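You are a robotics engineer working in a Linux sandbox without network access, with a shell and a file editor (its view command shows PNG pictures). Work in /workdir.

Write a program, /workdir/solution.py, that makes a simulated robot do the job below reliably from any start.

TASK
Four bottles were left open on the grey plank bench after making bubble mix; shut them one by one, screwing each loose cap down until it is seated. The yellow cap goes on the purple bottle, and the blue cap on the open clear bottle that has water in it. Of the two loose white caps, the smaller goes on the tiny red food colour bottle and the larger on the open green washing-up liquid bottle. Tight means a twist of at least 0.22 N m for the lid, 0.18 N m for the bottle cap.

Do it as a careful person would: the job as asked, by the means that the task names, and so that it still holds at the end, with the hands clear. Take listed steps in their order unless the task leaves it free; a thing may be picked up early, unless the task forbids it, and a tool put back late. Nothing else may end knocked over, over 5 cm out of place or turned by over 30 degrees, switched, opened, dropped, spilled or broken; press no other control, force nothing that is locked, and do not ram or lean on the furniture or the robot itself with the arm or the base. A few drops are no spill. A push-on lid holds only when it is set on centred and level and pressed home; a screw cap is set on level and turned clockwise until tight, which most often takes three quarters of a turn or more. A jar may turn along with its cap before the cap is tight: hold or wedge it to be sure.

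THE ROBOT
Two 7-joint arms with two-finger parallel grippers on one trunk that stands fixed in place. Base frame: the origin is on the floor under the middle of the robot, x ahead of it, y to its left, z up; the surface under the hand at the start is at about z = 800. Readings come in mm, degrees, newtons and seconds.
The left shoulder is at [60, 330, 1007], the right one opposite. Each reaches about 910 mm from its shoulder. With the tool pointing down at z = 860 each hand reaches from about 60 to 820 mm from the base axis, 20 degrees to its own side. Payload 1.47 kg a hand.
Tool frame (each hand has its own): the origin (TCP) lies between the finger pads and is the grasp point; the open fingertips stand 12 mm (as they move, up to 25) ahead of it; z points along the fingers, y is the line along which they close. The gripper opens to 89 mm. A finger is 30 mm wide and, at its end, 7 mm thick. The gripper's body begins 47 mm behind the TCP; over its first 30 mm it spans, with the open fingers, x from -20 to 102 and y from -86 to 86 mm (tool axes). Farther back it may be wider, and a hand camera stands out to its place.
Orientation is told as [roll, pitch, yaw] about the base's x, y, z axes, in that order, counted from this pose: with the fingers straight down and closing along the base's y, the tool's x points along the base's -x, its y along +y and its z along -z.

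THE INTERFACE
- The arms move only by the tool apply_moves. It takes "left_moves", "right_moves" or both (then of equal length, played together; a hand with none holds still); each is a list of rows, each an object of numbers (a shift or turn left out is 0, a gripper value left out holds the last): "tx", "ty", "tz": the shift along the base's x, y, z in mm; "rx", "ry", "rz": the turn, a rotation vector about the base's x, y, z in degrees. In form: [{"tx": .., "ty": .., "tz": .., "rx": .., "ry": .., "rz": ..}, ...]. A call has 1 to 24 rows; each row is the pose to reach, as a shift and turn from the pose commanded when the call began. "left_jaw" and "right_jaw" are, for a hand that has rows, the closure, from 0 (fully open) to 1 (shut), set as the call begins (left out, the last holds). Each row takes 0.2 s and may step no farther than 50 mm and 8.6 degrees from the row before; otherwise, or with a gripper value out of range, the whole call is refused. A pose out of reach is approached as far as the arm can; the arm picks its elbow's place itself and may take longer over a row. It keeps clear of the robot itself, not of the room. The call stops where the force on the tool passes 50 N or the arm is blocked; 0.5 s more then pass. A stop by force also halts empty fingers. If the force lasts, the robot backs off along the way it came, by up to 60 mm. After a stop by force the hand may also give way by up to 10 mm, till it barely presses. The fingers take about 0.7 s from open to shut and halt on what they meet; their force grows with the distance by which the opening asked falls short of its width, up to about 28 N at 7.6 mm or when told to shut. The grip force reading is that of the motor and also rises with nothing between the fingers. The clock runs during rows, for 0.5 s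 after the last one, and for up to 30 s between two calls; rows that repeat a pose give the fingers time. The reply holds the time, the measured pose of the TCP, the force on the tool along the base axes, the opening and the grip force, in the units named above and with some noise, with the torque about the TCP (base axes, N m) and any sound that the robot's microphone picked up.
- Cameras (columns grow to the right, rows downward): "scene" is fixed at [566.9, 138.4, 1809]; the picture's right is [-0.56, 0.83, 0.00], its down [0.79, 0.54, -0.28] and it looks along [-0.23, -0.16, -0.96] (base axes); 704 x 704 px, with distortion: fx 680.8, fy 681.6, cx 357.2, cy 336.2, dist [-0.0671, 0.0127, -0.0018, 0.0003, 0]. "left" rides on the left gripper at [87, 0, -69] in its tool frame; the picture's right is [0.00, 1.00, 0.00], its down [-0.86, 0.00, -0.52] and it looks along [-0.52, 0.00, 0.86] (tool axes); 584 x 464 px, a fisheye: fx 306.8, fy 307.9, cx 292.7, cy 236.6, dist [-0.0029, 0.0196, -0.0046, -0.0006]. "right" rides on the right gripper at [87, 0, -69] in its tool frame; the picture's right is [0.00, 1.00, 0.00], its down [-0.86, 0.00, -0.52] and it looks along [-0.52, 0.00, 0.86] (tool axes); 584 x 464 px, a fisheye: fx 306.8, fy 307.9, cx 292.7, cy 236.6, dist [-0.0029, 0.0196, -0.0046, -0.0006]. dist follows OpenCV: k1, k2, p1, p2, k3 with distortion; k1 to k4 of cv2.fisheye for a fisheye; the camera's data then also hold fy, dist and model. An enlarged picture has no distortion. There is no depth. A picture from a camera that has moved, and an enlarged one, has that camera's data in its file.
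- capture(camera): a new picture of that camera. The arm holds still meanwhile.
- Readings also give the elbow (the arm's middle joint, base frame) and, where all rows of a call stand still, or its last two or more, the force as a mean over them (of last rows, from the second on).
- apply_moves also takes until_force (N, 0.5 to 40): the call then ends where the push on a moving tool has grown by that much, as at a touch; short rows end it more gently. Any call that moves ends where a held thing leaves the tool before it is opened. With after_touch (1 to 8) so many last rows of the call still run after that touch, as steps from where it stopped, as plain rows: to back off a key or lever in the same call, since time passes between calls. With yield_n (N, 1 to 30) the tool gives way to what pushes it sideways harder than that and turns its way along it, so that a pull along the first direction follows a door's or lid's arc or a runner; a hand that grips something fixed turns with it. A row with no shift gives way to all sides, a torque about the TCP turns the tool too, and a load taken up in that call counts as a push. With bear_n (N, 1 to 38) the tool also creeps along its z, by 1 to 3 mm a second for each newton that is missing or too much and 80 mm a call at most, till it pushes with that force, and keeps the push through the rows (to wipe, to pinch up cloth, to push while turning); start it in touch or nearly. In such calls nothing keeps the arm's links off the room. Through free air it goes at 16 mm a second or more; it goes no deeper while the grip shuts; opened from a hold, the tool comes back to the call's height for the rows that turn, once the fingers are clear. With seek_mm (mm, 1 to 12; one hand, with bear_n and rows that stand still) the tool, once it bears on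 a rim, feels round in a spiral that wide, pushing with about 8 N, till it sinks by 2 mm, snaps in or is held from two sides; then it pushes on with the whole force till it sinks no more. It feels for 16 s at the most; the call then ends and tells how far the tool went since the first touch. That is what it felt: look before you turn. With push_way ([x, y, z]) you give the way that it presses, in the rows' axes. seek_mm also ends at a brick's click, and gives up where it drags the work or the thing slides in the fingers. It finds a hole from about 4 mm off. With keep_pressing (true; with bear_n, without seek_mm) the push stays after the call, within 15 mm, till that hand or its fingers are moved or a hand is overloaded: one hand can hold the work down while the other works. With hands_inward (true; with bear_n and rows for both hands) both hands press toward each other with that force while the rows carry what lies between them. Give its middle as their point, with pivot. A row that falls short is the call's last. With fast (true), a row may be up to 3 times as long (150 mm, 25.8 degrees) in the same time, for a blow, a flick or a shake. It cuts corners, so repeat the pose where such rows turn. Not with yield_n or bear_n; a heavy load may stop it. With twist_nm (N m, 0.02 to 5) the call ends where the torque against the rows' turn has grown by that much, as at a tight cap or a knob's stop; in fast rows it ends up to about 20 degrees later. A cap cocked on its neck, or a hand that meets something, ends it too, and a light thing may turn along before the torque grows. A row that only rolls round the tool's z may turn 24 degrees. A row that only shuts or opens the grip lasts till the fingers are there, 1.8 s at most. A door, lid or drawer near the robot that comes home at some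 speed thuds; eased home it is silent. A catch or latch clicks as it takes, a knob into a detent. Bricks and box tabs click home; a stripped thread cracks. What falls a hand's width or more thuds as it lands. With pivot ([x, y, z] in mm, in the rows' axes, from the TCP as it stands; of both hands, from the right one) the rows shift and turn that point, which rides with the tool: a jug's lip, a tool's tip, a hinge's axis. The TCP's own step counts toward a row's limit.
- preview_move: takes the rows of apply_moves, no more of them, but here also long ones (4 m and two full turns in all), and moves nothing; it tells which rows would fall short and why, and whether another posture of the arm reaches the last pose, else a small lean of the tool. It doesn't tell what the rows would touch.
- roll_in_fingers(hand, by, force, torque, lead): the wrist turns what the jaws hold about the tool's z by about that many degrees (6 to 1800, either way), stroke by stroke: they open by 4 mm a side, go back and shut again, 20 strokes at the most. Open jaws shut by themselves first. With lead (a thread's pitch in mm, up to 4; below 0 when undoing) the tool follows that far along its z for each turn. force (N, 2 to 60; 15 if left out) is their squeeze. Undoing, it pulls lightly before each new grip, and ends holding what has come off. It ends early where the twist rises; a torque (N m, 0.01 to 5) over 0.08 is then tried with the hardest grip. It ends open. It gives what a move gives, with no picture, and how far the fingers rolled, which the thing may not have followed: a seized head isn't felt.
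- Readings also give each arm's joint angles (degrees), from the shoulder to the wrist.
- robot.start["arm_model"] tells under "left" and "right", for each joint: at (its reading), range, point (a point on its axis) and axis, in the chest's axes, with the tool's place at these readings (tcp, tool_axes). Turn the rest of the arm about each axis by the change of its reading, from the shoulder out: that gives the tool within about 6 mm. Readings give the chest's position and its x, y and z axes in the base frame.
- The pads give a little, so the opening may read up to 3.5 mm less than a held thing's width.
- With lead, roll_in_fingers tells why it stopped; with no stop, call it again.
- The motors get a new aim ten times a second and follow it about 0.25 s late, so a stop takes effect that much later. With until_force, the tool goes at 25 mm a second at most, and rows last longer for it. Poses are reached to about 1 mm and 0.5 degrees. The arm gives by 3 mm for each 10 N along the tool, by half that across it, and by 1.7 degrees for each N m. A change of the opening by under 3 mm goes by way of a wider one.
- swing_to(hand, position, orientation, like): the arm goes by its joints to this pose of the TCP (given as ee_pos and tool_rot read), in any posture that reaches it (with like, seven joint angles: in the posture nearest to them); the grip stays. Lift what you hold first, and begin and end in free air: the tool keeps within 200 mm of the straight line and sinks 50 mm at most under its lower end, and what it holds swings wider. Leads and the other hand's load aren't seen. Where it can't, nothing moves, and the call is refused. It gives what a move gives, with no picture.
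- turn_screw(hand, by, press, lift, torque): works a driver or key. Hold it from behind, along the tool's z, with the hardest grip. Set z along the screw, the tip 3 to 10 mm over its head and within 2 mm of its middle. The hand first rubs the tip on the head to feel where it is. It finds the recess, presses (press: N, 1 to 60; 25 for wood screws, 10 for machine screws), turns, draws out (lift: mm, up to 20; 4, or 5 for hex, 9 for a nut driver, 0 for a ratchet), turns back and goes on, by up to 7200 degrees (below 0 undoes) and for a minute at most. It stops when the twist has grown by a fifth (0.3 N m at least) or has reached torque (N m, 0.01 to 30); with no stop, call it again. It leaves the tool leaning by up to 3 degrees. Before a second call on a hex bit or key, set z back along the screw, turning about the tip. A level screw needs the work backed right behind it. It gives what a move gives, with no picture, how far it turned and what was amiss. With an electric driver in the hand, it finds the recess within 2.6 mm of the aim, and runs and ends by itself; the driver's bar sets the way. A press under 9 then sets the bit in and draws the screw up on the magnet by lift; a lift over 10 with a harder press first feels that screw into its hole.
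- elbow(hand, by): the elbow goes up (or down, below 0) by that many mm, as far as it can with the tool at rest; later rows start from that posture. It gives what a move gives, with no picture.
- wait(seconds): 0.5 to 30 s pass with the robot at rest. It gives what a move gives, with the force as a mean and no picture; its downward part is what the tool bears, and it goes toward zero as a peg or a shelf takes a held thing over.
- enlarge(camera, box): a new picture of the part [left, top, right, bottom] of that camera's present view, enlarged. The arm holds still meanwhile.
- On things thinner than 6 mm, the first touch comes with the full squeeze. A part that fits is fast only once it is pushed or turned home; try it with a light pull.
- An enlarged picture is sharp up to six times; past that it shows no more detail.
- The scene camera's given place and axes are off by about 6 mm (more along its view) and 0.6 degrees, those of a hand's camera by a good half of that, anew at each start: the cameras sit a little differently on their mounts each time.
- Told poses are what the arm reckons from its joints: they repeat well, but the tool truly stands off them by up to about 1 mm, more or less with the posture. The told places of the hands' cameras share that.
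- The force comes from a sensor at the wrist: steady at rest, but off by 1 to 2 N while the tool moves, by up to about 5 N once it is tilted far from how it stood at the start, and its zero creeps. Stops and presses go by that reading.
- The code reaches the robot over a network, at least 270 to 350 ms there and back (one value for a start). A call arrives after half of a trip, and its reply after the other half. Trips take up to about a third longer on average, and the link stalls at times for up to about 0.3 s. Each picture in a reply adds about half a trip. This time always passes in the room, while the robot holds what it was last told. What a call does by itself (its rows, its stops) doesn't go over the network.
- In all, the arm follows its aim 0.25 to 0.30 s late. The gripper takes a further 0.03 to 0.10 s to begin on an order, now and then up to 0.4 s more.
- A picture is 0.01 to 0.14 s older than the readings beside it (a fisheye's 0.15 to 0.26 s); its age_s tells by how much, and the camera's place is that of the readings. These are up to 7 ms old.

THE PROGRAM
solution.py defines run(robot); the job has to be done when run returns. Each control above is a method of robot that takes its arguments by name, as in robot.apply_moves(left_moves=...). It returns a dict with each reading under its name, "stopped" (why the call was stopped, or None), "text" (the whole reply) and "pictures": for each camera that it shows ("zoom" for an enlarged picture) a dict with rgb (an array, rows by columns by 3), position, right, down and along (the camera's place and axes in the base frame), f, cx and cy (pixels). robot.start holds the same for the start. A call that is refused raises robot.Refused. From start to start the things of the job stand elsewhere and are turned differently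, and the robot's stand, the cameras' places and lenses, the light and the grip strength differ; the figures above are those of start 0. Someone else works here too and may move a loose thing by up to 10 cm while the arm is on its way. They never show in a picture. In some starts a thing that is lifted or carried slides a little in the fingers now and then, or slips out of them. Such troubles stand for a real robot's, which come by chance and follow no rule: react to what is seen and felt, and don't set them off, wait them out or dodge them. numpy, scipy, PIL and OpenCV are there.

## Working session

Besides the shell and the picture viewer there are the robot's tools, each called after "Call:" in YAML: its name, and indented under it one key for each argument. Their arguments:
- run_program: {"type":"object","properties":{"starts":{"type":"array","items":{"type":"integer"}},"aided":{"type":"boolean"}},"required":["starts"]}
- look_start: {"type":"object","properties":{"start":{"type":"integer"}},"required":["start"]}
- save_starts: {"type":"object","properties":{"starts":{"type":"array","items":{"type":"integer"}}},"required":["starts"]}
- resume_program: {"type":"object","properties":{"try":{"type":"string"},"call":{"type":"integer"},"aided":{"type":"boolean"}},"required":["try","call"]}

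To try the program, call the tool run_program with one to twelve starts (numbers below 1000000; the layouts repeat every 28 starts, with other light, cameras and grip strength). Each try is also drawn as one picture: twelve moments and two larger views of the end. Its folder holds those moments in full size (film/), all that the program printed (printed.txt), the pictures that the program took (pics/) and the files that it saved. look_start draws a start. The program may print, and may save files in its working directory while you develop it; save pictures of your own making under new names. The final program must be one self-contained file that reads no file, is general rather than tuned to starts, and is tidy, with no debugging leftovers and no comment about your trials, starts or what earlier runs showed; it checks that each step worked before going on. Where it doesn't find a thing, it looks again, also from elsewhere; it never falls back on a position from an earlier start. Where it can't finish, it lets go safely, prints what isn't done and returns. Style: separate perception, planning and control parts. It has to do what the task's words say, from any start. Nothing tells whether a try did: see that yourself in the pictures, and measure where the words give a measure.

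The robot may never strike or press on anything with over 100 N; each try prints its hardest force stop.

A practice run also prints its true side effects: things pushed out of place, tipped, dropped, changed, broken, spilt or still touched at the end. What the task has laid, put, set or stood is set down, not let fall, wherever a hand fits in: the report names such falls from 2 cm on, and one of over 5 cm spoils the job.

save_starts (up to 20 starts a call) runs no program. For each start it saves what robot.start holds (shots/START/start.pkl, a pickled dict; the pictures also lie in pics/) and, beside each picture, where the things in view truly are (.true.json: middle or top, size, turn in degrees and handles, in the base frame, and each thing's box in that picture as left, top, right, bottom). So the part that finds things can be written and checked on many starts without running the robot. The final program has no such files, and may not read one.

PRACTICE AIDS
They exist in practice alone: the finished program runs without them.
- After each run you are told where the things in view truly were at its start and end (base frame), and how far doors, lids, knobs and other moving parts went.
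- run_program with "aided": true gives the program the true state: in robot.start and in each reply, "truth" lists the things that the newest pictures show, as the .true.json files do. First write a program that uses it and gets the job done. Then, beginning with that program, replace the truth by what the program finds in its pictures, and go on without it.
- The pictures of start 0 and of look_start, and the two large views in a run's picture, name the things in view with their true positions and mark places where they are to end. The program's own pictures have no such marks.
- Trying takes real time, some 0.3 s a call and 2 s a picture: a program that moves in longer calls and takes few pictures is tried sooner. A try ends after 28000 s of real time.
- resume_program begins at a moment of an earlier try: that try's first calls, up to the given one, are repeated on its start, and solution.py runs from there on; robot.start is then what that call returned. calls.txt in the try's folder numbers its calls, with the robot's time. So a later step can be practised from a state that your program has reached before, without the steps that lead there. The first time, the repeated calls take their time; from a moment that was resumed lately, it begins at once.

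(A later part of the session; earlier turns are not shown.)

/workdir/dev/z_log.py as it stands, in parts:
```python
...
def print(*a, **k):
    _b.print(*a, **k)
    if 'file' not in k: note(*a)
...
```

```bash
cd /workdir && ls runs/032_start1014; sed -n 300,400p runs/032_start1014/calls.txt | cut -c1-200
```

```text
calls.txt
film
film.png
pics
printed.txt
solution.py
300 403.3 s apply_moves
301 404.3 s apply_moves
302 405.5 s apply_moves
303 406.9 s apply_moves
304 407.9 s apply_moves
305 409.1 s apply_moves
306 410.5 s apply_moves
307 411.5 s apply_moves
308 412.7 s apply_moves
309 414.5 s apply_moves
310 414.8 s capture
311 415.2 s enlarge
312 416.6 s apply_moves
313 418.0 s apply_moves
314 418.3 s capture
315 418.7 s enlarge
316 420.5 s apply_moves
317 423.9 s apply_moves
318 424.2 s capture
319 429.9 s swing_to
320 430.2 s capture
321 432.7 s apply_moves
322 433.0 s capture
323 433.4 s enlarge
324 434.8 s apply_moves
325 435.1 s capture
326 437.1 s apply_moves
327 439.0 s apply_moves
328 442.8 s apply_moves
329 443.1 s capture
330 444.9 s apply_moves
331 445.2 s capture
332 445.6 s enlarge
333 447.4 s apply_moves
334 448.6 s apply_moves
335 451.0 s apply_moves
336 452.2 s apply_moves
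337 453.9 s apply_moves
338 455.3 s apply_moves
339 457.9 s apply_moves
340 459.5 s apply_moves
341 461.3 s apply_moves
342 462.5 s apply_moves
343 463.7 s apply_moves
344 465.0 s apply_moves
345 466.2 s apply_moves
346 467.6 s apply_moves
347 468.8 s apply_moves
348 470.0 s apply_moves
349 471.2 s apply_moves
350 472.4 s apply_moves
351 473.6 s apply_moves
352 474.9 s apply_moves
353 476.8 s apply_moves
354 480.4 s apply_moves
355 481.8 s apply_moves
356 483.4 s apply_moves
357 486.5 s apply_moves
358 490.7 s swing_to
359 491.0 s capture
360 495.5 s swing_to
361 495.8 s capture
362 496.2 s capture
363 498.2 s apply_moves
364 498.5 s capture
365 499.0 s enlarge
366 500.9 s apply_moves
367 501.2 s capture
368 503.2 s apply_moves
369 505.1 s apply_moves
370 506.1 s apply_moves
371 509.5 s apply_moves
372 510.8 s apply_moves
373 512.0 s apply_moves
374 513.2 s apply_moves
375 514.9 s apply_moves
376 517.2 s apply_moves
377 520.7 s swing_to
378 521.0 s capture
379 524.5 s apply_moves
380 524.7 s capture
381 525.2 s capture
382 525.8 s enlarge
383 529.1 s apply_moves
384 529.4 s capture
385 529.9 s capture
386 531.0 s enlarge
387 535.3 s apply_moves
388 535.6 s capture
389 536.1 s capture
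390 537.5 s apply_moves
391 537.8 s capture
392 538.2 s enlarge
393 541.1 s apply_moves
394 541.4 s capture
395 541.8 s enlarge
396 544.1 s apply_moves
397 544.4 s capture
398 544.9 s capture
399 547.1 s apply_moves
400 547.4 s capture
```

Call:
run_program:
  starts: [1020,1021,1022,1023,1024,1025,1026,1027,1028,1029,1030,1031]

```text
start 1020: the program ran to its end; ended at 670 s after 450 calls; force stops 0; side effects: none; picture: runs/035_start1020/film.png
truly, at the start (base frame, mm): food colour bottle middle [541.0, 264.0, 836.0], turned -28.0 degrees; washing-up liquid bottle middle [525.0, 186.0, 881.0], turned -99.0 degrees; empty plastic bottle middle [641.0, 12.0, 892.0], turned -155.0 degrees; bubble mix bottle middle [662.0, -160.0, 866.0], turned 24.0 degrees; bottle cap middle [440.0, -180.0, 807.0], turned -90.0 degrees; lid middle [440.0, -40.0, 808.0], turned -90.0 degrees; lid middle [440.0, 110.0, 808.0], turned -90.0 degrees; lid middle [440.0, 250.0, 808.0], turned -90.0 degrees
truly, at the end (base frame, mm): food colour bottle middle [545.0, 262.0, 836.0], turned -29.0 degrees; washing-up liquid bottle middle [528.0, 177.0, 881.0], turned -101.0 degrees; empty plastic bottle middle [648.0, 11.0, 892.0], turned -166.0 degrees; bubble mix bottle middle [662.0, -159.0, 866.0], turned 22.0 degrees; lid middle [545.0, 262.0, 869.0], turned 148.0 degrees; lid middle [528.0, 177.0, 959.0], turned -8.0 degrees; sponge middle [660.0, -500.0, 816.0]
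truly, parts that move: air pump dial turns from 0 (shut) to 90 (open) degrees: 0 at the start, 0 to 0 on the way, 0 at the end
The yellow cap turned 262 degrees, to a twist of 0.31 N m.
The blue cap turned 368 degrees, to a twist of 0.24 N m.
The small white cap turned 263 degrees, to a twist of 0.31 N m.
The large white cap turned 265 degrees, to a twist of 0.30 N m.
All four bottles are shut tight.

start 1021: the program ran to its end; ended at 564 s after 395 calls; force stops 0; side effects: none; picture: runs/035_start1021/film.png
truly, at the start (base frame, mm): food colour bottle middle [562.0, 194.0, 836.0], turned 163.0 degrees; washing-up liquid bottle middle [501.0, 93.0, 881.0], turned -87.0 degrees; empty plastic bottle middle [605.0, -60.0, 892.0], turned 68.0 degrees; bubble mix bottle middle [536.0, -265.0, 866.0], turned 126.0 degrees; lid middle [440.0, 60.0, 808.0], turned -90.0 degrees; lid middle [440.0, 200.0, 808.0], turned -90.0 degrees; bottle cap middle [440.0, -230.0, 807.0], turned -90.0 degrees; lid middle [440.0, -90.0, 808.0], turned -90.0 degrees
truly, at the end (base frame, mm): food colour bottle middle [564.0, 192.0, 836.0], turned 163.0 degrees; washing-up liquid bottle middle [503.0, 97.0, 881.0], turned -87.0 degrees; empty plastic bottle middle [606.0, -58.0, 892.0], turned 68.0 degrees; bubble mix bottle middle [536.0, -265.0, 866.0], turned 126.0 degrees; lid middle [536.0, -265.0, 929.0], turned -14.0 degrees; bottle base middle [655.0, 500.0, 812.0], turned -80.0 degrees; lid middle [564.0, 192.0, 869.0], turned 29.0 degrees; sponge middle [660.0, -550.0, 816.0]; lid middle [503.0, 97.0, 959.0], turned 7.0 degrees
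The yellow cap turned 262 degrees, to a twist of 0.31 N m.
The blue cap turned 355 degrees, to a twist of 0.27 N m.
The small white cap turned 263 degrees, to a twist of 0.31 N m.
The large white cap turned 267 degrees, to a twist of 0.30 N m.
All four bottles are shut tight.

start 1022: the program ran to its end; ended at 584 s after 402 calls; force stops 0; side effects: none; picture: runs/035_start1022/film.png
truly, at the start (base frame, mm): food colour bottle middle [591.0, 122.0, 836.0], turned -77.0 degrees; washing-up liquid bottle middle [702.0, 107.0, 881.0], turned -33.0 degrees; empty plastic bottle middle [609.0, -60.0, 892.0], turned -145.0 degrees; bubble mix bottle middle [532.0, -186.0, 866.0], turned -34.0 degrees; lid middle [390.0, 110.0, 808.0], turned -90.0 degrees; lid middle [390.0, 250.0, 808.0], turned -90.0 degrees; bottle cap middle [390.0, -180.0, 807.0], turned -90.0 degrees; lid middle [390.0, -40.0, 808.0], turned -90.0 degrees
truly, at the end (base frame, mm): food colour bottle middle [590.0, 123.0, 836.0], turned -78.0 degrees; washing-up liquid bottle middle [693.0, 131.0, 881.0], turned -34.0 degrees; empty plastic bottle middle [609.0, -60.0, 892.0], turned -144.0 degrees; bubble mix bottle middle [531.0, -187.0, 866.0], turned -34.0 degrees; lid middle [531.0, -187.0, 929.0], turned -12.0 degrees; sponge middle [610.0, -500.0, 816.0]; bottle base middle [605.0, 550.0, 812.0], turned -80.0 degrees; bottomless bottle middle [725.0, 450.0, 880.0], turned -60.0 degrees
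truly, parts that move: air pump dial turns from 0 (shut) to 90 (open) degrees: 0 at the start, 0 to 0 on the way, 0 at the end
The yellow cap turned 259 degrees, to a twist of 0.30 N m.
The blue cap turned 353 degrees, to a twist of 0.26 N m.
The small white cap turned 262 degrees, to a twist of 0.31 N m.
The large white cap turned 266 degrees, to a twist of 0.30 N m.
All four bottles are shut tight.

start 1023: the program ran to its end; ended at 588 s after 414 calls; force stops 0; side effects: none; picture: runs/035_start1023/film.png
truly, at the start (base frame, mm): food colour bottle middle [630.0, 123.0, 836.0], turned 77.0 degrees; washing-up liquid bottle middle [679.0, -75.0, 881.0], turned -165.0 degrees; empty plastic bottle middle [625.0, -176.0, 892.0], turned 177.0 degrees; bubble mix bottle middle [567.0, -339.0, 866.0], turned -8.0 degrees; bottle cap middle [440.0, -280.0, 807.0], turned -90.0 degrees; lid middle [440.0, -140.0, 808.0], turned -90.0 degrees; lid middle [440.0, 150.0, 808.0], turned -90.0 degrees; lid middle [440.0, 10.0, 808.0], turned -90.0 degrees
truly, at the end (base frame, mm): food colour bottle middle [630.0, 123.0, 836.0], turned 70.0 degrees; washing-up liquid bottle middle [680.0, -77.0, 881.0], turned -164.0 degrees; empty plastic bottle middle [624.0, -174.0, 892.0], turned 172.0 degrees; bubble mix bottle middle [567.0, -339.0, 866.0], turned -7.0 degrees; lid middle [567.0, -339.0, 929.0], turned -16.0 degrees; bottle cap middle [624.0, -174.0, 979.0], turned -80.0 degrees; sponge middle [660.0, -600.0, 816.0]
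truly, parts that move: air pump dial turns from 0 (shut) to 90 (open) degrees: 0 at the start, 0 to 0 on the way, 0 at the end
The yellow cap turned 261 degrees, to a twist of 0.30 N m.
The blue cap turned 357 degrees, to a twist of 0.27 N m.
The small white cap turned 269 degrees, to a twist of 0.30 N m.
The large white cap turned 265 degrees, to a twist of 0.30 N m.
All four bottles are shut tight.

start 1024: the program ran to its end; ended at 590 s after 390 calls; force stops 0; side effects: none; picture: runs/035_start1024/film.png
truly, at the start (base frame, mm): food colour bottle middle [549.0, 186.0, 836.0], turned 166.0 degrees; washing-up liquid bottle middle [655.0, 99.0, 881.0], turned 8.0 degrees; empty plastic bottle middle [721.0, -96.0, 892.0], turned -108.0 degrees; bubble mix bottle middle [705.0, -266.0, 866.0], turned -35.0 degrees; lid middle [490.0, -140.0, 808.0], turned -90.0 degrees; lid middle [490.0, 150.0, 808.0], turned -90.0 degrees; bottle cap middle [490.0, -280.0, 807.0], turned -90.0 degrees; lid middle [490.0, 10.0, 808.0], turned -90.0 degrees
truly, at the end (base frame, mm): food colour bottle middle [549.0, 187.0, 836.0], turned 165.0 degrees; washing-up liquid bottle middle [653.0, 100.0, 881.0], turned 8.0 degrees; empty plastic bottle middle [722.0, -100.0, 892.0], turned -108.0 degrees; bubble mix bottle middle [703.0, -268.0, 866.0], turned -40.0 degrees; lid middle [549.0, 187.0, 869.0], turned 39.0 degrees; lid middle [703.0, -268.0, 929.0], turned -11.0 degrees
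truly, parts that move: air pump dial turns from 0 (shut) to 90 (open) degrees: 0 at the start, 0 to 0 on the way, 0 at the end
The yellow cap turned 264 degrees, to a twist of 0.30 N m.
The blue cap turned 353 degrees, to a twist of 0.26 N m.
The small white cap turned 262 degrees, to a twist of 0.33 N m.
The large white cap turned 267 degrees, to a twist of 0.32 N m.
All four bottles are shut tight.

start 1025: the program ran to its end; ended at 615 s after 417 calls; force stops 0; side effects: none; picture: runs/035_start1025/film.png
truly, at the start (base frame, mm): food colour bottle middle [628.0, 236.0, 836.0], turned -18.0 degrees; washing-up liquid bottle middle [629.0, -6.0, 881.0], turned 26.0 degrees; empty plastic bottle middle [575.0, -115.0, 892.0], turned 158.0 degrees; bubble mix bottle middle [515.0, -235.0, 866.0], turned -103.0 degrees; lid middle [440.0, -90.0, 808.0], turned -90.0 degrees; lid middle [440.0, 200.0, 808.0], turned -90.0 degrees; bottle cap middle [440.0, -230.0, 807.0], turned -90.0 degrees; lid middle [440.0, 60.0, 808.0], turned -90.0 degrees
truly, at the end (base frame, mm): food colour bottle middle [628.0, 236.0, 836.0], turned -18.0 degrees; washing-up liquid bottle middle [631.0, -6.0, 881.0], turned 27.0 degrees; empty plastic bottle middle [575.0, -114.0, 892.0], turned 158.0 degrees; bubble mix bottle middle [516.0, -235.0, 866.0], turned -96.0 degrees; lid middle [516.0, -235.0, 929.0], turned -2.0 degrees; bottle base middle [655.0, 500.0, 812.0], turned -80.0 degrees; sponge middle [660.0, -550.0, 816.0]; lid middle [628.0, 236.0, 869.0], turned 36.0 degrees; bottle cap middle [575.0, -114.0, 979.0], turned -74.0 degrees
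truly, parts that move: air pump dial turns from 0 (shut) to 90 (open) degrees: 0 at the start, 0 to 0 on the way, 0 at the end
The yellow cap turned 261 degrees, to a twist of 0.30 N m.
The blue cap turned 359 degrees, to a twist of 0.29 N m.
The small white cap turned 261 degrees, to a twist of 0.30 N m.
The large white cap turned 266 degrees, to a twist of 0.30 N m.
All four bottles are shut tight.

start 1026: the program ran to its end; ended at 557 s after 386 calls; force stops 0; side effects: none; picture: runs/035_start1026/film.png
truly, at the start (base frame, mm): food colour bottle middle [521.0, 87.0, 836.0], turned -102.0 degrees; washing-up liquid bottle middle [615.0, -50.0, 881.0], turned 111.0 degrees; empty plastic bottle middle [507.0, -116.0, 892.0], turned 80.0 degrees; bubble mix bottle middle [597.0, -224.0, 866.0], turned 175.0 degrees; lid middle [390.0, 60.0, 808.0], turned -90.0 degrees; lid middle [390.0, 200.0, 808.0], turned -90.0 degrees; bottle cap middle [390.0, -230.0, 807.0], turned -90.0 degrees; lid middle [390.0, -90.0, 808.0], turned -90.0 degrees
truly, at the end (base frame, mm): food colour bottle middle [522.0, 86.0, 836.0], turned -103.0 degrees; washing-up liquid bottle middle [615.0, -50.0, 881.0], turned 111.0 degrees; empty plastic bottle middle [508.0, -117.0, 892.0], turned 77.0 degrees; bubble mix bottle middle [597.0, -224.0, 866.0], turned 176.0 degrees; bottle base middle [605.0, 500.0, 812.0], turned -80.0 degrees; lid middle [597.0, -224.0, 929.0], turned -14.0 degrees; sponge middle [610.0, -550.0, 816.0]; bottle cap middle [508.0, -117.0, 979.0], turned -77.0 degrees; bottomless bottle middle [725.0, 400.0, 880.0], turned -60.0 degrees
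truly, parts that move: air pump dial turns from 0 (shut) to 90 (open) degrees: 0 at the start, 0 to 0 on the way, 0 at the end
The yellow cap turned 261 degrees, to a twist of 0.31 N m.
The blue cap turned 356 degrees, to a twist of 0.26 N m.
The small white cap turned 262 degrees, to a twist of 0.30 N m.
The large white cap turned 267 degrees, to a twist of 0.31 N m.
All four bottles are shut tight.

start 1027: the program ran to its end; ended at 581 s after 417 calls; force stops 0; side effects: none; picture: runs/035_start1027/film.png
truly, at the start (base frame, mm): food colour bottle middle [416.0, 315.0, 836.0], turned -107.0 degrees; washing-up liquid bottle middle [489.0, 154.0, 881.0], turned -74.0 degrees; empty plastic bottle middle [646.0, -3.0, 892.0], turned 41.0 degrees; bubble mix bottle middle [536.0, -163.0, 866.0], turned -68.0 degrees; lid middle [390.0, 250.0, 808.0], turned -90.0 degrees; lid middle [390.0, 110.0, 808.0], turned -90.0 degrees; lid middle [390.0, -40.0, 808.0], turned -90.0 degrees; bottle cap middle [390.0, -180.0, 807.0], turned -90.0 degrees
truly, at the end (base frame, mm): food colour bottle middle [417.0, 315.0, 836.0], turned -107.0 degrees; washing-up liquid bottle middle [490.0, 154.0, 881.0], turned -76.0 degrees; empty plastic bottle middle [642.0, -4.0, 892.0], turned 29.0 degrees; bubble mix bottle middle [538.0, -163.0, 866.0], turned -76.0 degrees; lid middle [417.0, 315.0, 869.0], turned 27.0 degrees; lid middle [490.0, 154.0, 959.0], turned 68.0 degrees; sponge middle [610.0, -500.0, 816.0]; bottle base middle [605.0, 550.0, 812.0], turned -80.0 degrees; lid middle [538.0, -163.0, 929.0], turned -18.0 degrees; bottomless bottle middle [725.0, 450.0, 880.0], turned -60.0 degrees
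truly, parts that move: air pump dial turns from 0 (shut) to 90 (open) degrees: 0 at the start, 0 to 0 on the way, 0 at the end
The yellow cap turned 267 degrees, to a twist of 0.30 N m.
Setback: swing_to was refused: it found no way there; nothing moved.
The blue cap turned 359 degrees, to a twist of 0.26 N m.
The small white cap turned 262 degrees, to a twist of 0.31 N m.
The large white cap turned 267 degrees, to a twist of 0.31 N m.
All four bottles are shut tight.

start 1028: the program ran to its end; ended at 532 s after 375 calls; force stops 0; side effects: none; picture: runs/035_start1028/film.png
truly, at the start (base frame, mm): food colour bottle middle [441.0, 113.0, 836.0], turned 128.0 degrees; washing-up liquid bottle middle [630.0, -48.0, 881.0], turned 99.0 degrees; empty plastic bottle middle [509.0, -110.0, 892.0], turned -86.0 degrees; bubble mix bottle middle [574.0, -230.0, 866.0], turned 171.0 degrees; lid middle [390.0, 150.0, 808.0], turned -90.0 degrees; lid middle [390.0, 10.0, 808.0], turned -90.0 degrees; bottle cap middle [390.0, -280.0, 807.0], turned -90.0 degrees; lid middle [390.0, -140.0, 808.0], turned -90.0 degrees
truly, at the end (base frame, mm): food colour bottle middle [443.0, 113.0, 836.0], turned 127.0 degrees; washing-up liquid bottle middle [631.0, -47.0, 881.0], turned 100.0 degrees; empty plastic bottle middle [510.0, -108.0, 892.0], turned -85.0 degrees; bubble mix bottle middle [574.0, -229.0, 866.0], turned 172.0 degrees; lid middle [574.0, -229.0, 929.0], turned -38.0 degrees; bottle base middle [605.0, 450.0, 812.0], turned -80.0 degrees; sponge middle [610.0, -600.0, 816.0]; bottle cap middle [510.0, -108.0, 979.0], turned -63.0 degrees; lid middle [443.0, 113.0, 869.0], turned 24.0 degrees
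truly, parts that move: air pump dial turns from 0 (shut) to 90 (open) degrees: 0 at the start, 0 to 0 on the way, 0 at the end
The yellow cap turned 262 degrees, to a twist of 0.31 N m.
The blue cap turned 352 degrees, to a twist of 0.27 N m.
The small white cap turned 261 degrees, to a twist of 0.30 N m.
The large white cap turned 265 degrees, to a twist of 0.30 N m.
All four bottles are shut tight.

start 1029: the program ran to its end; ended at 823 s after 573 calls; force stops 0; side effects: none; picture: runs/035_start1029/film.png
truly, at the start (base frame, mm): food colour bottle middle [609.0, 188.0, 836.0], turned 53.0 degrees; washing-up liquid bottle middle [797.0, 87.0, 881.0], turned 157.0 degrees; empty plastic bottle middle [684.0, -33.0, 892.0], turned 31.0 degrees; bubble mix bottle middle [638.0, -231.0, 866.0], turned -51.0 degrees; bottle cap middle [490.0, -180.0, 807.0], turned -90.0 degrees; lid middle [490.0, -40.0, 808.0], turned -90.0 degrees; lid middle [490.0, 110.0, 808.0], turned -90.0 degrees; lid middle [490.0, 250.0, 808.0], turned -90.0 degrees
truly, at the end (base frame, mm): food colour bottle middle [609.0, 188.0, 836.0], turned 53.0 degrees; washing-up liquid bottle middle [794.0, 84.0, 881.0], turned 146.0 degrees; empty plastic bottle middle [683.0, -32.0, 892.0], turned 31.0 degrees; bubble mix bottle middle [637.0, -230.0, 866.0], turned -51.0 degrees; lid middle [637.0, -230.0, 929.0], turned -17.0 degrees
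truly, parts that move: air pump dial turns from 0 (shut) to 90 (open) degrees: 0 at the start, 0 to 0 on the way, 0 at the end
The yellow cap turned 262 degrees, to a twist of 0.32 N m.
Setback: the blue cap does not go over the neck.
The blue cap turned 354 degrees, to a twist of 0.26 N m.
The small white cap turned 261 degrees, to a twist of 0.30 N m.
The large white cap turned 280 degrees, to a twist of 0.29 N m.
All four bottles are shut tight.

start 1030: the program ran to its end; ended at 617 s after 432 calls; force stops 0; side effects: none; picture: runs/035_start1030/film.png
truly, at the start (base frame, mm): food colour bottle middle [535.0, 149.0, 836.0], turned 84.0 degrees; washing-up liquid bottle middle [619.0, 102.0, 881.0], turned 83.0 degrees; empty plastic bottle middle [580.0, -85.0, 892.0], turned -180.0 degrees; bubble mix bottle middle [576.0, -171.0, 866.0], turned -144.0 degrees; lid middle [440.0, 110.0, 808.0], turned -90.0 degrees; lid middle [440.0, 250.0, 808.0], turned -90.0 degrees; bottle cap middle [440.0, -180.0, 807.0], turned -90.0 degrees; lid middle [440.0, -40.0, 808.0], turned -90.0 degrees
truly, at the end (base frame, mm): food colour bottle middle [534.0, 148.0, 836.0], turned 83.0 degrees; washing-up liquid bottle middle [619.0, 101.0, 881.0], turned 84.0 degrees; empty plastic bottle middle [579.0, -86.0, 892.0], turned -179.0 degrees; bubble mix bottle middle [578.0, -171.0, 866.0], turned -143.0 degrees; lid middle [578.0, -171.0, 929.0], turned 30.0 degrees; sponge middle [660.0, -500.0, 816.0]; bottle base middle [655.0, 550.0, 812.0], turned -80.0 degrees; lid middle [534.0, 148.0, 869.0], turned 168.0 degrees
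truly, parts that move: air pump dial turns from 0 (shut) to 90 (open) degrees: 0 at the start, 0 to 0 on the way, 0 at the end
The yellow cap turned 261 degrees, to a twist of 0.31 N m.
The blue cap turned 353 degrees, to a twist of 0.28 N m.
Setback: the small white cap does not sit level in the fingers.
The small white cap turned 262 degrees, to a twist of 0.32 N m.
The large white cap turned 265 degrees, to a twist of 0.30 N m.
All four bottles are shut tight.

start 1031: the program ran to its end; ended at 712 s after 448 calls; force stops 0; side effects: none; picture: runs/035_start1031/film.png
truly, at the start (base frame, mm): food colour bottle middle [676.0, 178.0, 836.0], turned 36.0 degrees; washing-up liquid bottle middle [615.0, -21.0, 881.0], turned 88.0 degrees; empty plastic bottle middle [670.0, -97.0, 892.0], turned -117.0 degrees; bubble mix bottle middle [628.0, -247.0, 866.0], turned -173.0 degrees; bottle cap middle [440.0, -230.0, 807.0], turned -90.0 degrees; lid middle [440.0, -90.0, 808.0], turned -90.0 degrees; lid middle [440.0, 60.0, 808.0], turned -90.0 degrees; lid middle [440.0, 200.0, 808.0], turned -90.0 degrees
truly, at the end (base frame, mm): food colour bottle middle [676.0, 177.0, 836.0], turned 35.0 degrees; washing-up liquid bottle middle [615.0, -22.0, 881.0], turned 89.0 degrees; empty plastic bottle middle [672.0, -96.0, 892.0], turned -124.0 degrees; bubble mix bottle middle [627.0, -247.0, 866.0], turned -172.0 degrees; lid middle [627.0, -247.0, 929.0], turned -12.0 degrees; sponge middle [660.0, -550.0, 816.0]
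truly, parts that move: air pump dial turns from 0 (shut) to 90 (open) degrees: 0 at the start, 0 to 0 on the way, 0 at the end
The yellow cap turned 261 degrees, to a twist of 0.31 N m.
The blue cap turned 364 degrees, to a twist of 0.27 N m.
The small white cap turned 261 degrees, to a twist of 0.31 N m.
The large white cap turned 267 degrees, to a twist of 0.30 N m.
All four bottles are shut tight.
```

```bash
cd /workdir; ls runs/035_start1020/film; python -c "
from PIL import Image
print(Image.open('runs/035_start1020/film.png').size)
import glob
for f in sorted(glob.glob('runs/035_start1020/film/*')): print(f, Image.open(f).size)
"; ls runs/035_start1020/pics | tail -20
```

```text
00_0s.png
01_62s.png
02_112s.png
03_189s.png
04_296s.png
05_360s.png
06_436s.png
07_509s.png
08_559s.png
09_611s.png
10_644s.png
11_670s.png
(1280, 1000)
runs/035_start1020/film/00_0s.png (640, 400)
runs/035_start1020/film/01_62s.png (640, 400)
runs/035_start1020/film/02_112s.png (640, 400)
runs/035_start1020/film/03_189s.png (640, 400)
runs/035_start1020/film/04_296s.png (640, 400)
runs/035_start1020/film/05_360s.png (640, 400)
runs/035_start1020/film/06_436s.png (640, 400)
runs/035_start1020/film/07_509s.png (640, 400)
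runs/035_start1020/film/08_559s.png (640, 400)
runs/035_start1020/film/09_611s.png (640, 400)
runs/035_start1020/film/10_644s.png (640, 400)
runs/035_start1020/film/11_670s.png (640, 400)
451_scene.json
451_scene.png
453_right.json
453_right.png
454_zoom.json
454_zoom.png
456_scene.json
456_scene.png
467_scene.json
467_scene.png
469_scene.json
469_scene.png
471_right.json
471_right.png
472_zoom.json
472_zoom.png
474_scene.json
474_scene.png
485_scene.json
485_scene.png
```

View /workdir/runs/035_start1029/film.png

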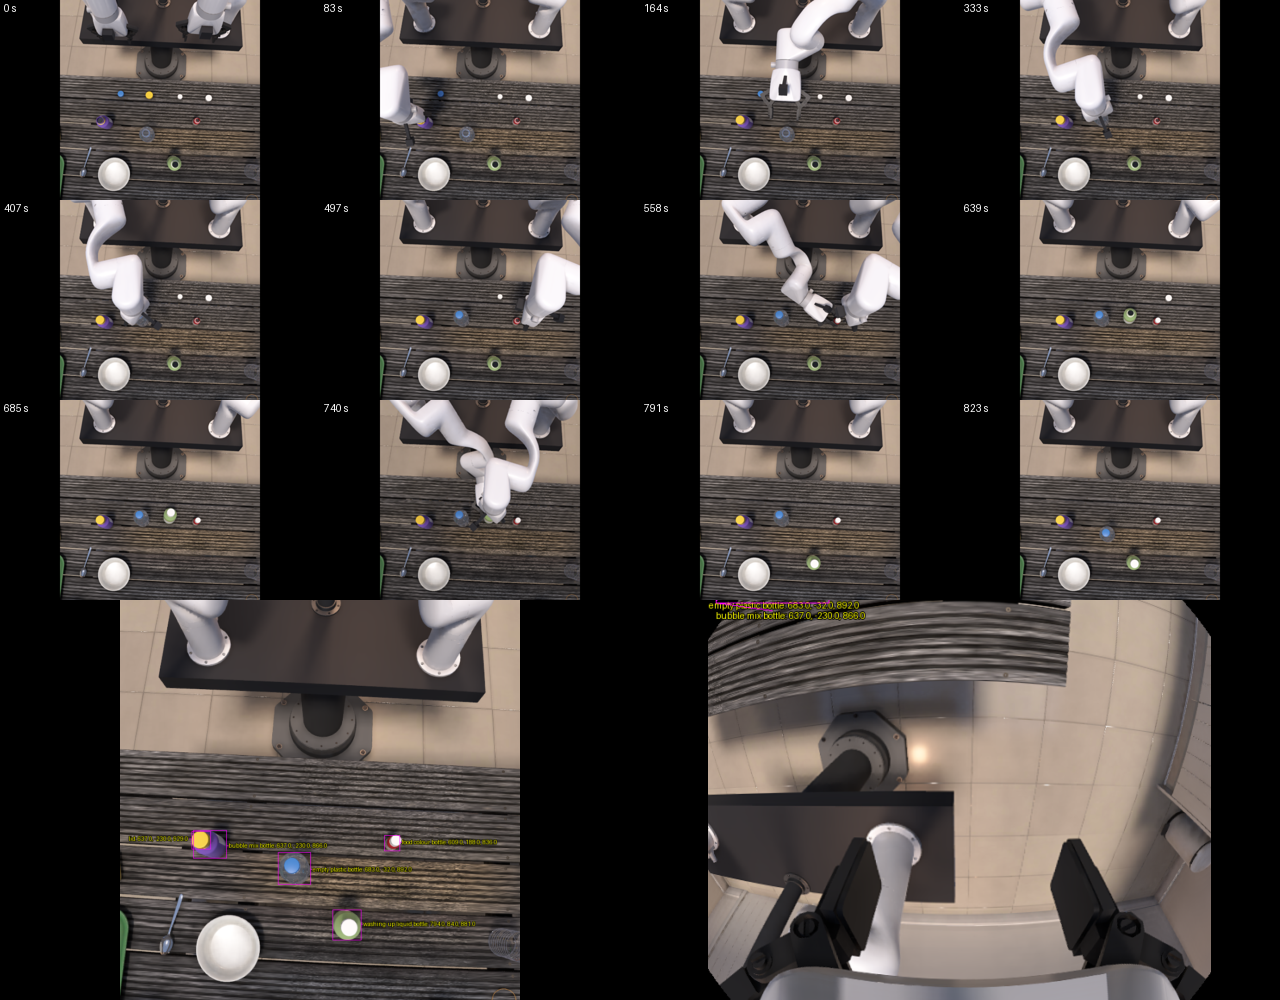

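```bash
cd /workdir && cat > dev/ends.py <<'P'
import sys,glob,cv2,json,numpy as np,re,os
run=sys.argv[1]; dirs=sorted(glob.glob(f'runs/{run}_*'))
ims=[]
for d in dirs:
    f=sorted(glob.glob(d+'/pics/*_scene.png'))[-1]
    im=cv2.imread(f); c=json.load(open(f[:-4]+'.json'))
    P=np.array([[x,y,z] for x in (380,800) for y in (-340,320) for z in (800,)],float)-c['position']
    u=c['cx']+c['f']*(P@c['right'])/(P@c['along']); v=c['cy']+c['f']*(P@c['down'])/(P@c['along'])
    cu,cv_=u.mean(),v.mean(); h=250
    M=np.array([[420/(2*h),0,-(cu-h)*420/(2*h)],[0,420/(2*h),-(cv_-h)*420/(2*h)]])
    o=cv2.warpAffine(im,M,(420,420)); cv2.putText(o,d[-4:],(5,20),0,0.7,(0,255,255),2); ims.append(o)
while len(ims)%4: ims.append(ims[0]*0)
cv2.imwrite(f'dev/ends_{run}.png',np.vstack([np.hstack(ims[i:i+4]) for i in range(0,len(ims),4)]))
P
python dev/ends.py 035; sed -n 95,135p runs/035_start1020/calls.txt; ls runs/035_start1020/pics | grep png | head -60 | tr '\n' ' '; cat runs/035_start1020/pics/485_scene.json
```

```text
95 135.3 s apply_moves
96 136.6 s apply_moves
97 136.9 s capture
98 137.4 s enlarge
99 139.0 s apply_moves
100 142.1 s apply_moves
101 143.4 s apply_moves
102 145.1 s apply_moves
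103 148.2 s apply_moves
104 152.2 s swing_to
105 152.5 s capture
106 158.2 s swing_to
107 158.5 s capture
108 160.7 s apply_moves
109 161.0 s capture
110 161.5 s enlarge
111 163.6 s apply_moves
112 163.9 s capture
113 166.1 s apply_moves
114 168.1 s apply_moves
115 169.2 s apply_moves
116 170.9 s apply_moves
117 172.7 s apply_moves
118 173.9 s apply_moves
119 175.2 s apply_moves
120 176.9 s apply_moves
121 179.2 s apply_moves
122 183.7 s swing_to
123 184.0 s capture
124 188.7 s apply_moves
125 189.0 s capture
126 189.6 s capture
127 191.9 s apply_moves
128 192.2 s capture
129 192.7 s enlarge
130 196.0 s apply_moves
131 196.4 s capture
132 196.9 s enlarge
133 199.8 s apply_moves
134 200.1 s capture
135 200.7 s capture
000_left.png 000_right.png 000_scene.png 004_scene.png 005_zoom.png 006_zoom.png 007_zoom.png 008_zoom.png 010_zoom.png 011_zoom.png 012_zoom.png 013_zoom.png 016_left.png 018_left.png 021_left.png 025_right.png 027_right.png 030_right.png 032_scene.png 034_scene.png 035_right.png 037_right.png 038_zoom.png 041_right.png 042_zoom.png 045_scene.png 046_right.png 048_right.png 049_zoom.png 053_right.png 054_zoom.png 059_scene.png 060_right.png 062_right.png 063_zoom.png 064_right.png 065_zoom.png 069_right.png 070_zoom.png 074_right.png 075_zoom.png 079_scene.png 081_scene.png 082_left.png 084_left.png 085_zoom.png 088_scene.png 093_scene.png 095_right.png 096_zoom.png 115_right.png 116_zoom.png 125_scene.png 127_scene.png 129_right.png 130_zoom.png 132_scene.png 145_scene.png 147_scene.png 148_left.png {"position": [625.8, 25.0, 1810.7], "right": [0.148, 0.989, 0.0], "down": [0.9681, -0.1449, -0.2043], "along": [-0.202, 0.0302, -0.9789], "f": 798.2, "cx": 357.2, "cy": 336.2, "fy": 799.1, "dist": [-0.0671, 0.0127, -0.0018, 0.0003, 0], "model": "radial", "age_s":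 0.043}
```

View /workdir/dev/ends_035.png

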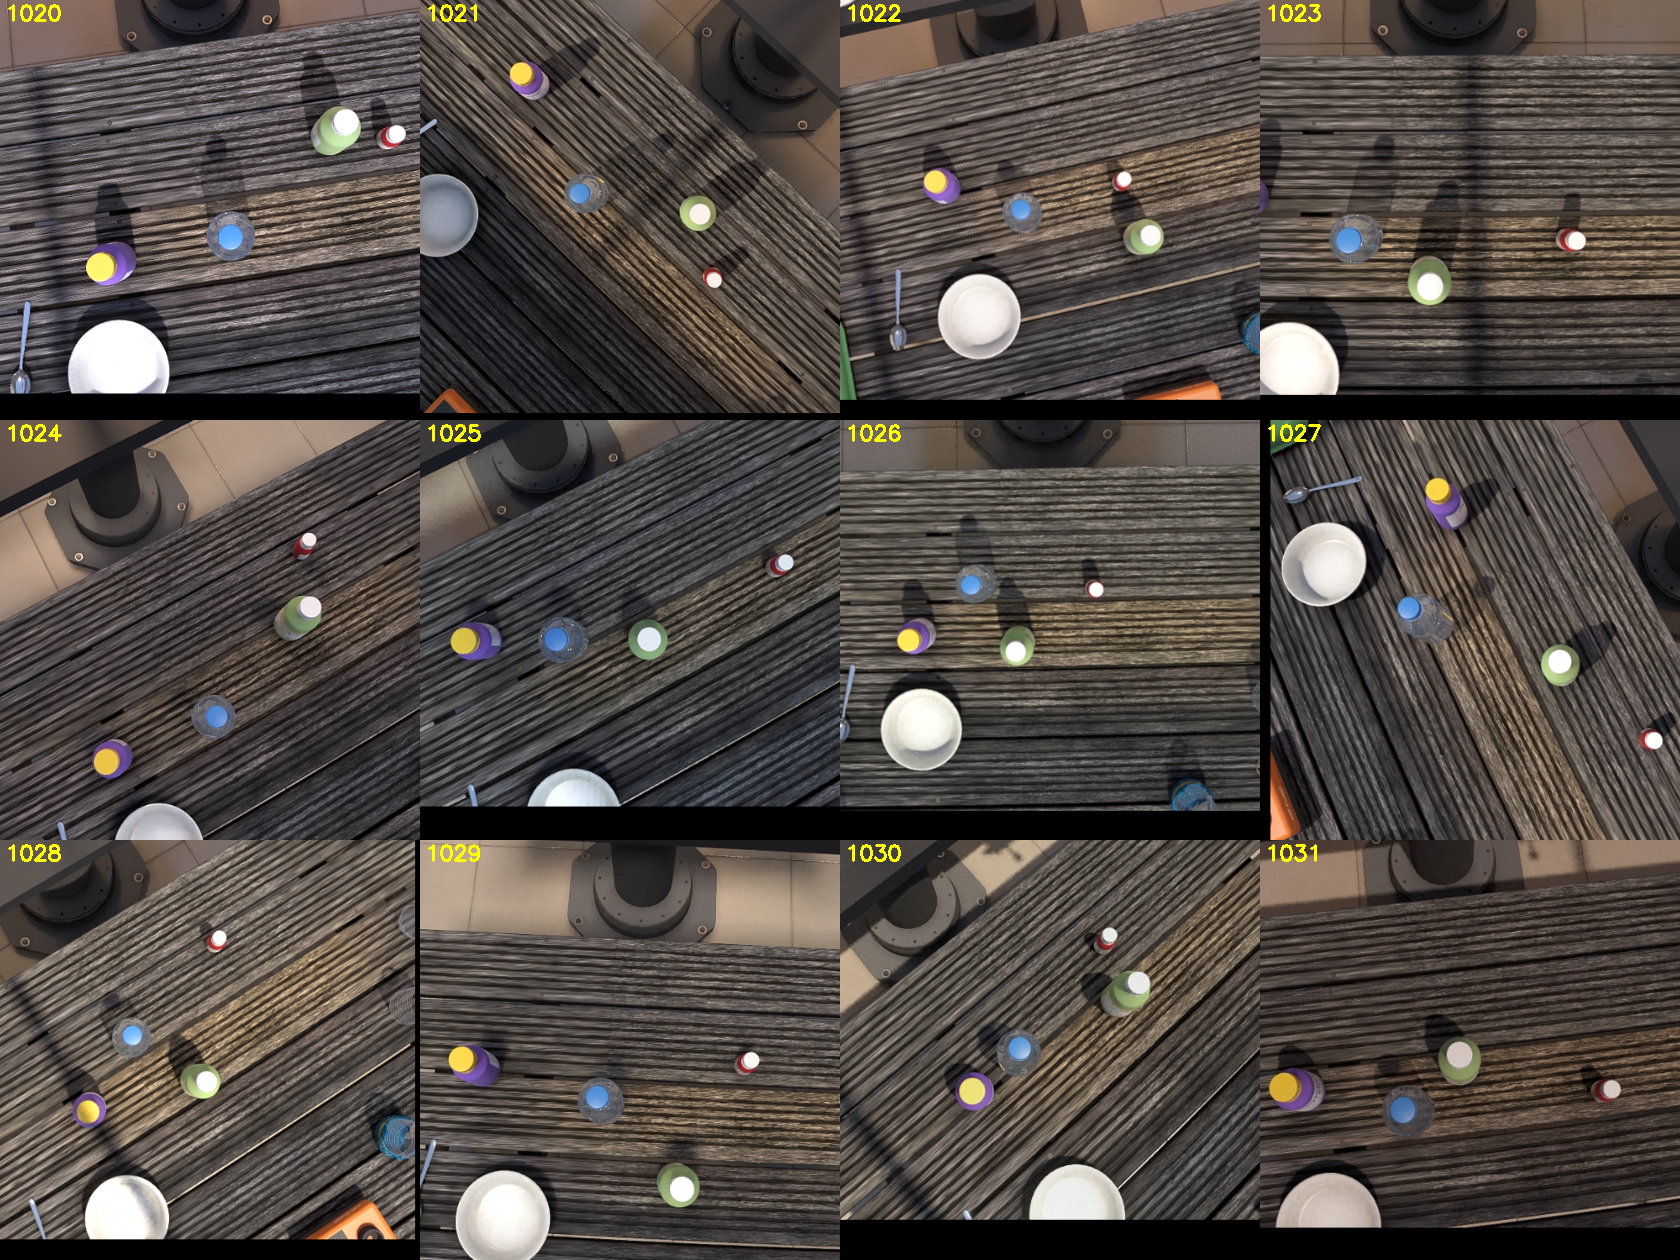

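```bash
cd /workdir && cat > dev/seats.py <<'P'
import sys,glob,cv2,json,numpy as np,re,os
run=sys.argv[1]; dirs=sorted(glob.glob(f'runs/{run}_*'))
rows=[]
S=200
for d in dirs:
    calls=[l.split() for l in open(d+'/calls.txt') if l.strip()]
    calls=[c for c in calls if c[0].isdigit()]
    names=[c[3] for c in calls]; t=[float(c[1]) for c in calls]
    zooms=sorted(glob.glob(d+'/pics/*_zoom.png'))
    k=-1; row=[]
    for i,n in enumerate(names):
        if n=='enlarge':
            k+=1
            j=i-2; m=0
            while j>=0 and names[j]=='apply_moves': m+=1; j-=1
            if m>=9 and names[i-1]=='capture' and names[i+1:i+3]==['apply_moves']*2 and (names[i+3]=='apply_moves') :
                o=cv2.resize(cv2.imread(zooms[k]),(S,S),interpolation=cv2.INTER_AREA)
                cv2.putText(o,f'{d[-4:]} {calls[i][0]}',(3,14),0,0.45,(0,255,255),1); row.append(o)
    print(d,len(row),k+1,len(zooms))
    rows+=row
while len(rows)%8: rows.append(rows[0]*0)
cv2.imwrite(f'dev/seats_{run}.png',np.vstack([np.hstack(rows[i:i+8]) for i in range(0,len(rows),8)]))
P
python dev/seats.py 035
```

```text
runs/035_start1020 4 56 56
runs/035_start1021 4 55 55
runs/035_start1022 4 54 54
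runs/035_start1023 4 54 54
runs/035_start1024 4 54 54
runs/035_start1025 4 56 56
runs/035_start1026 4 54 54
runs/035_start1027 4 54 54
runs/035_start1028 4 55 55
runs/035_start1029 4 66 66
runs/035_start1030 4 59 59
runs/035_start1031 4 56 56
```

View /workdir/dev/seats_035.png

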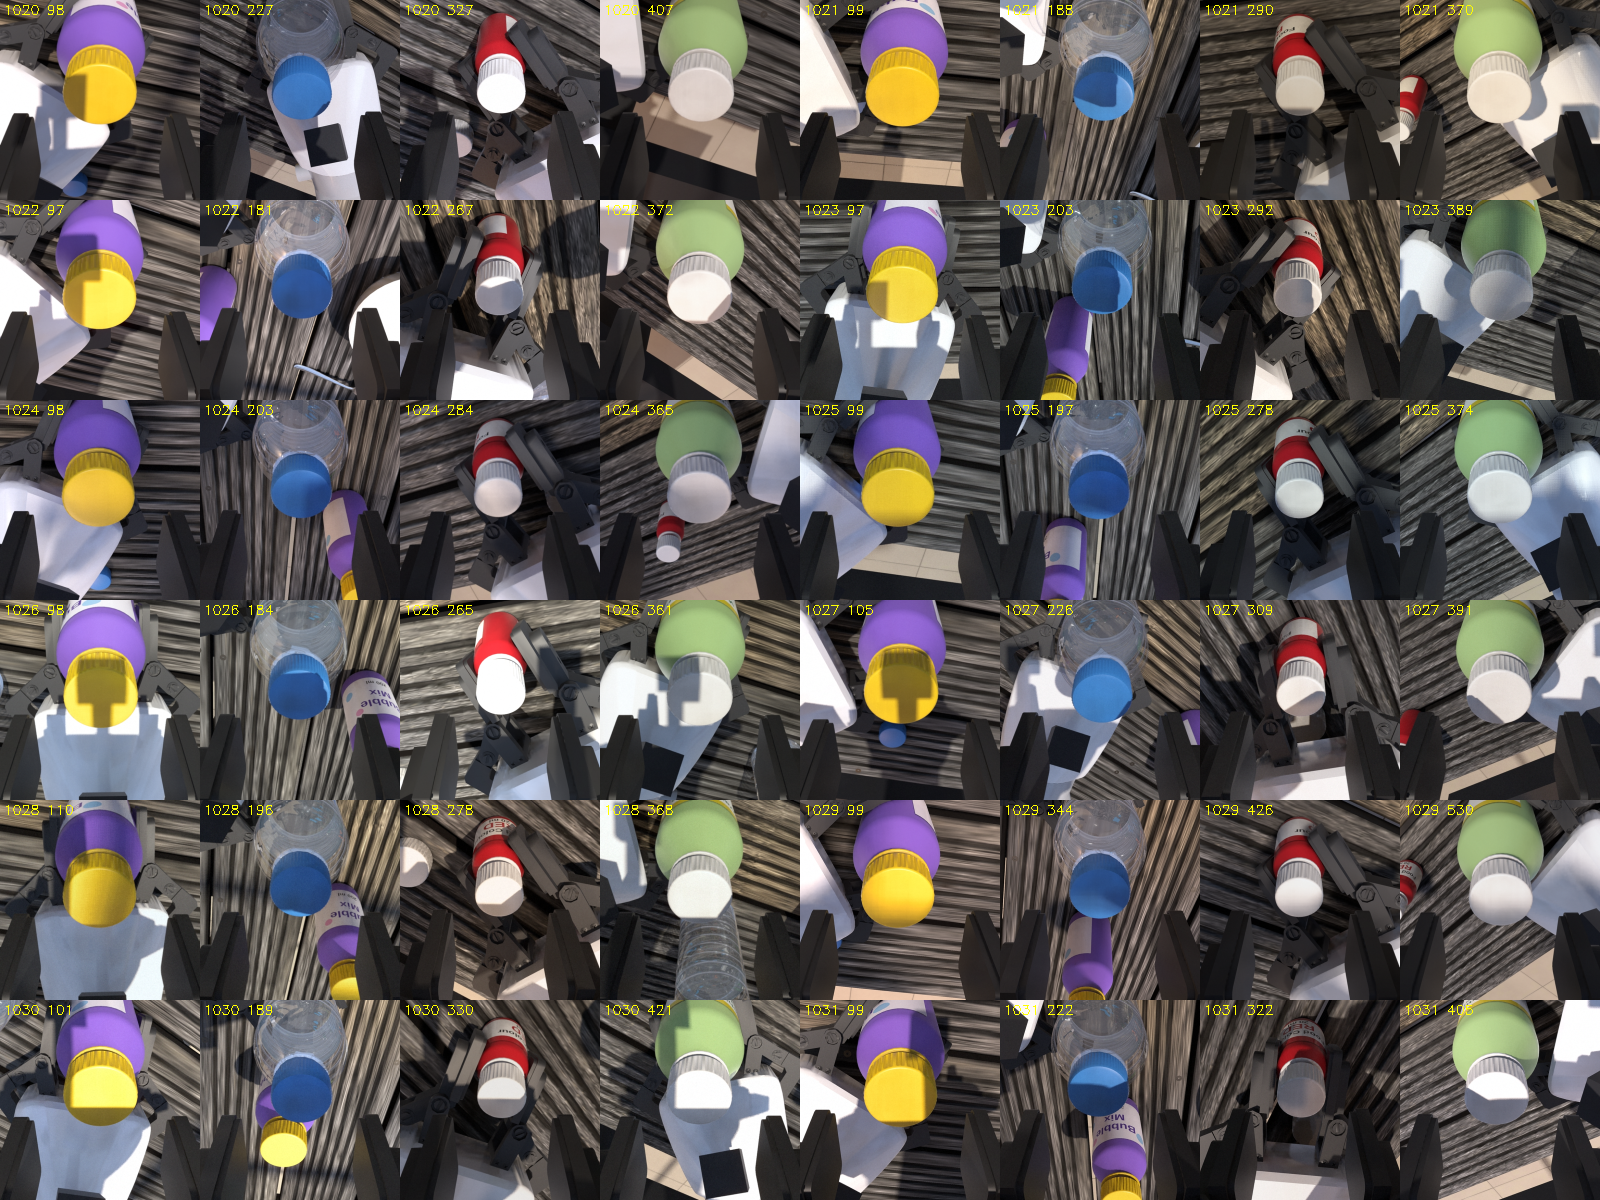

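```bash
cd /workdir && ls runs/035_start1029/pics | grep png | sed -n 55,125p | tr '\n' ' '; echo; awk '{print $1,$2,$4}' runs/035_start1029/calls.txt | sed -n 100,300p | tr '\n' ';' | sed 's/apply_moves/m/g'; echo; ls runs/035_start1030/pics | grep png | sed -n 90,150p | tr '\n' ' '
```

```text
132_left.png 133_zoom.png 135_scene.png 148_scene.png 150_scene.png 151_right.png 153_right.png 154_zoom.png 156_right.png 157_zoom.png 159_scene.png 160_right.png 162_right.png 163_zoom.png 166_right.png 167_zoom.png 172_scene.png 173_right.png 175_right.png 176_zoom.png 177_right.png 178_zoom.png 279_scene.png 280_zoom.png 282_scene.png 283_zoom.png 289_scene.png 290_zoom.png 291_scene.png 292_zoom.png 294_scene.png 295_right.png 297_right.png 298_zoom.png 300_right.png 301_zoom.png 303_scene.png 305_right.png 306_zoom.png 309_right.png 310_zoom.png 314_scene.png 315_right.png 317_right.png 318_zoom.png 319_right.png 320_zoom.png 336_right.png 337_zoom.png 340_right.png 341_zoom.png 344_scene.png 346_scene.png 348_left.png 349_zoom.png 351_scene.png 355_scene.png 357_right.png 358_zoom.png 377_right.png 378_zoom.png 386_scene.png 388_scene.png 389_left.png 391_left.png 392_zoom.png 394_left.png 395_zoom.png 398_scene.png 399_left.png 401_left.png 
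100 143.8 m;101 146.9 m;102 148.4 m;103 150.1 m;104 153.1 m;105 157.1 swing_to;106 157.4 capture;107 163.7 swing_to;108 164.1 capture;109 164.8 capture;110 166.8 m;111 167.2 capture;112 167.7 enlarge;113 169.8 m;114 170.2 capture;115 173.2 m;116 174.7 m;117 175.8 m;118 177.9 m;119 179.8 m;120 181.1 m;121 182.4 m;122 184.1 m;123 186.3 m;124 190.2 swing_to;125 190.5 capture;126 194.4 m;127 194.8 capture;128 195.5 capture;129 197.0 m;130 197.4 capture;131 197.9 enlarge;132 201.2 m;133 201.6 capture;134 202.2 enlarge;135 204.5 m;136 204.8 capture;137 205.4 capture;138 207.9 m;139 208.3 capture;140 208.8 enlarge;141 210.6 m;142 211.9 m;143 212.3 capture;144 212.8 enlarge;145 214.1 m;146 216.1 m;147 217.4 m;148 217.8 capture;149 218.4 capture;150 219.8 m;151 220.2 capture;152 220.7 enlarge;153 221.5 capture;154 222.0 enlarge;155 223.6 m;156 225.3 m;157 226.4 m;158 227.7 m;159 229.2 m;160 230.3 m;161 231.6 m;162 233.1 m;163 234.1 m;164 235.5 m;165 236.9 m;166 237.9 m;167 239.2 m;168 240.7 m;169 241.8 m;170 243.1 m;171 244.6 m;172 245.6 m;173 246.9 m;174 248.4 m;175 249.4 m;176 250.7 m;177 252.2 m;178 253.3 m;179 254.5 m;180 256.0 m;181 257.1 m;182 258.3 m;183 259.8 m;184 260.9 m;185 262.2 m;186 263.6 m;187 264.7 m;188 266.0 m;189 267.4 m;190 268.5 m;191 269.8 m;192 271.2 m;193 272.3 m;194 273.6 m;195 275.1 m;196 276.1 m;197 277.5 m;198 279.0 m;199 280.1 m;200 281.4 m;201 282.9 m;202 284.0 m;203 285.4 m;204 286.9 m;205 287.9 m;206 289.3 m;207 290.7 m;208 291.8 m;209 293.1 m;210 294.6 m;211 295.8 m;212 297.1 m;213 298.6 m;214 299.6 m;215 300.9 m;216 302.4 m;217 303.4 m;218 304.8 m;219 306.2 m;220 307.3 m;221 308.6 m;222 310.1 m;223 311.2 m;224 312.5 m;225 313.9 m;226 315.0 m;227 316.3 m;228 317.7 m;229 318.8 m;230 320.1 m;231 321.5 m;232 322.6 m;233 323.9 m;234 325.3 m;235 326.4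 m;236 327.7 m;237 329.2 m;238 330.2 m;239 331.5 m;240 333.0 m;241 334.0 m;242 335.3 m;243 336.8 m;244 337.8 m;245 339.1 m;246 342.2 m;247 342.5 capture;248 343.1 enlarge;249 346.1 m;250 346.4 capture;251 347.0 enlarge;252 349.3 m;253 351.2 m;254 352.7 m;255 354.8 m;256 357.5 m;257 357.9 capture;258 358.4 enlarge;259 359.0 capture;260 359.7 enlarge;261 363.7 m;262 364.1 capture;263 364.6 capture;264 366.1 m;265 366.5 capture;266 367.0 enlarge;267 370.2 m;268 370.5 capture;269 371.0 enlarge;270 373.2 m;271 373.5 capture;272 375.9 m;273 376.2 capture;274 376.7 enlarge;275 378.6 m;276 380.1 m;277 380.4 capture;278 380.9 enlarge;279 382.2 m;280 384.4 m;281 386.1 m;282 386.4 capture;283 387.0 capture;284 388.5 m;285 388.9 capture;286 389.4 enlarge;287 390.0 capture;288 390.5 enlarge;289 392.2 m;290 393.9 m;291 395.0 m;292 396.2 m;293 398.1 m;294 399.2 m;295 400.4 m;296 401.9 m;297 403.0 m;298 404.3 m;299 405.7 m;300 406.8 m;
227_left.png 228_zoom.png 230_left.png 231_zoom.png 234_scene.png 235_left.png 237_left.png 238_zoom.png 241_left.png 242_zoom.png 246_scene.png 247_left.png 249_left.png 250_zoom.png 251_left.png 252_zoom.png 255_scene.png 257_scene.png 263_scene.png 264_scene.png 265_zoom.png 267_scene.png 268_left.png 270_left.png 271_zoom.png 273_left.png 274_zoom.png 277_scene.png 278_left.png 280_left.png 281_zoom.png 284_left.png 285_zoom.png 289_scene.png 290_left.png 292_left.png 293_zoom.png 294_left.png 295_zoom.png 301_left.png 302_zoom.png 305_left.png 306_zoom.png 310_scene.png 312_scene.png 314_right.png 315_zoom.png 317_scene.png 327_scene.png 329_left.png 330_zoom.png 358_left.png 359_zoom.png 370_scene.png 372_scene.png 373_left.png 375_left.png 376_zoom.png 379_left.png 380_zoom.png 382_scene.png 
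```

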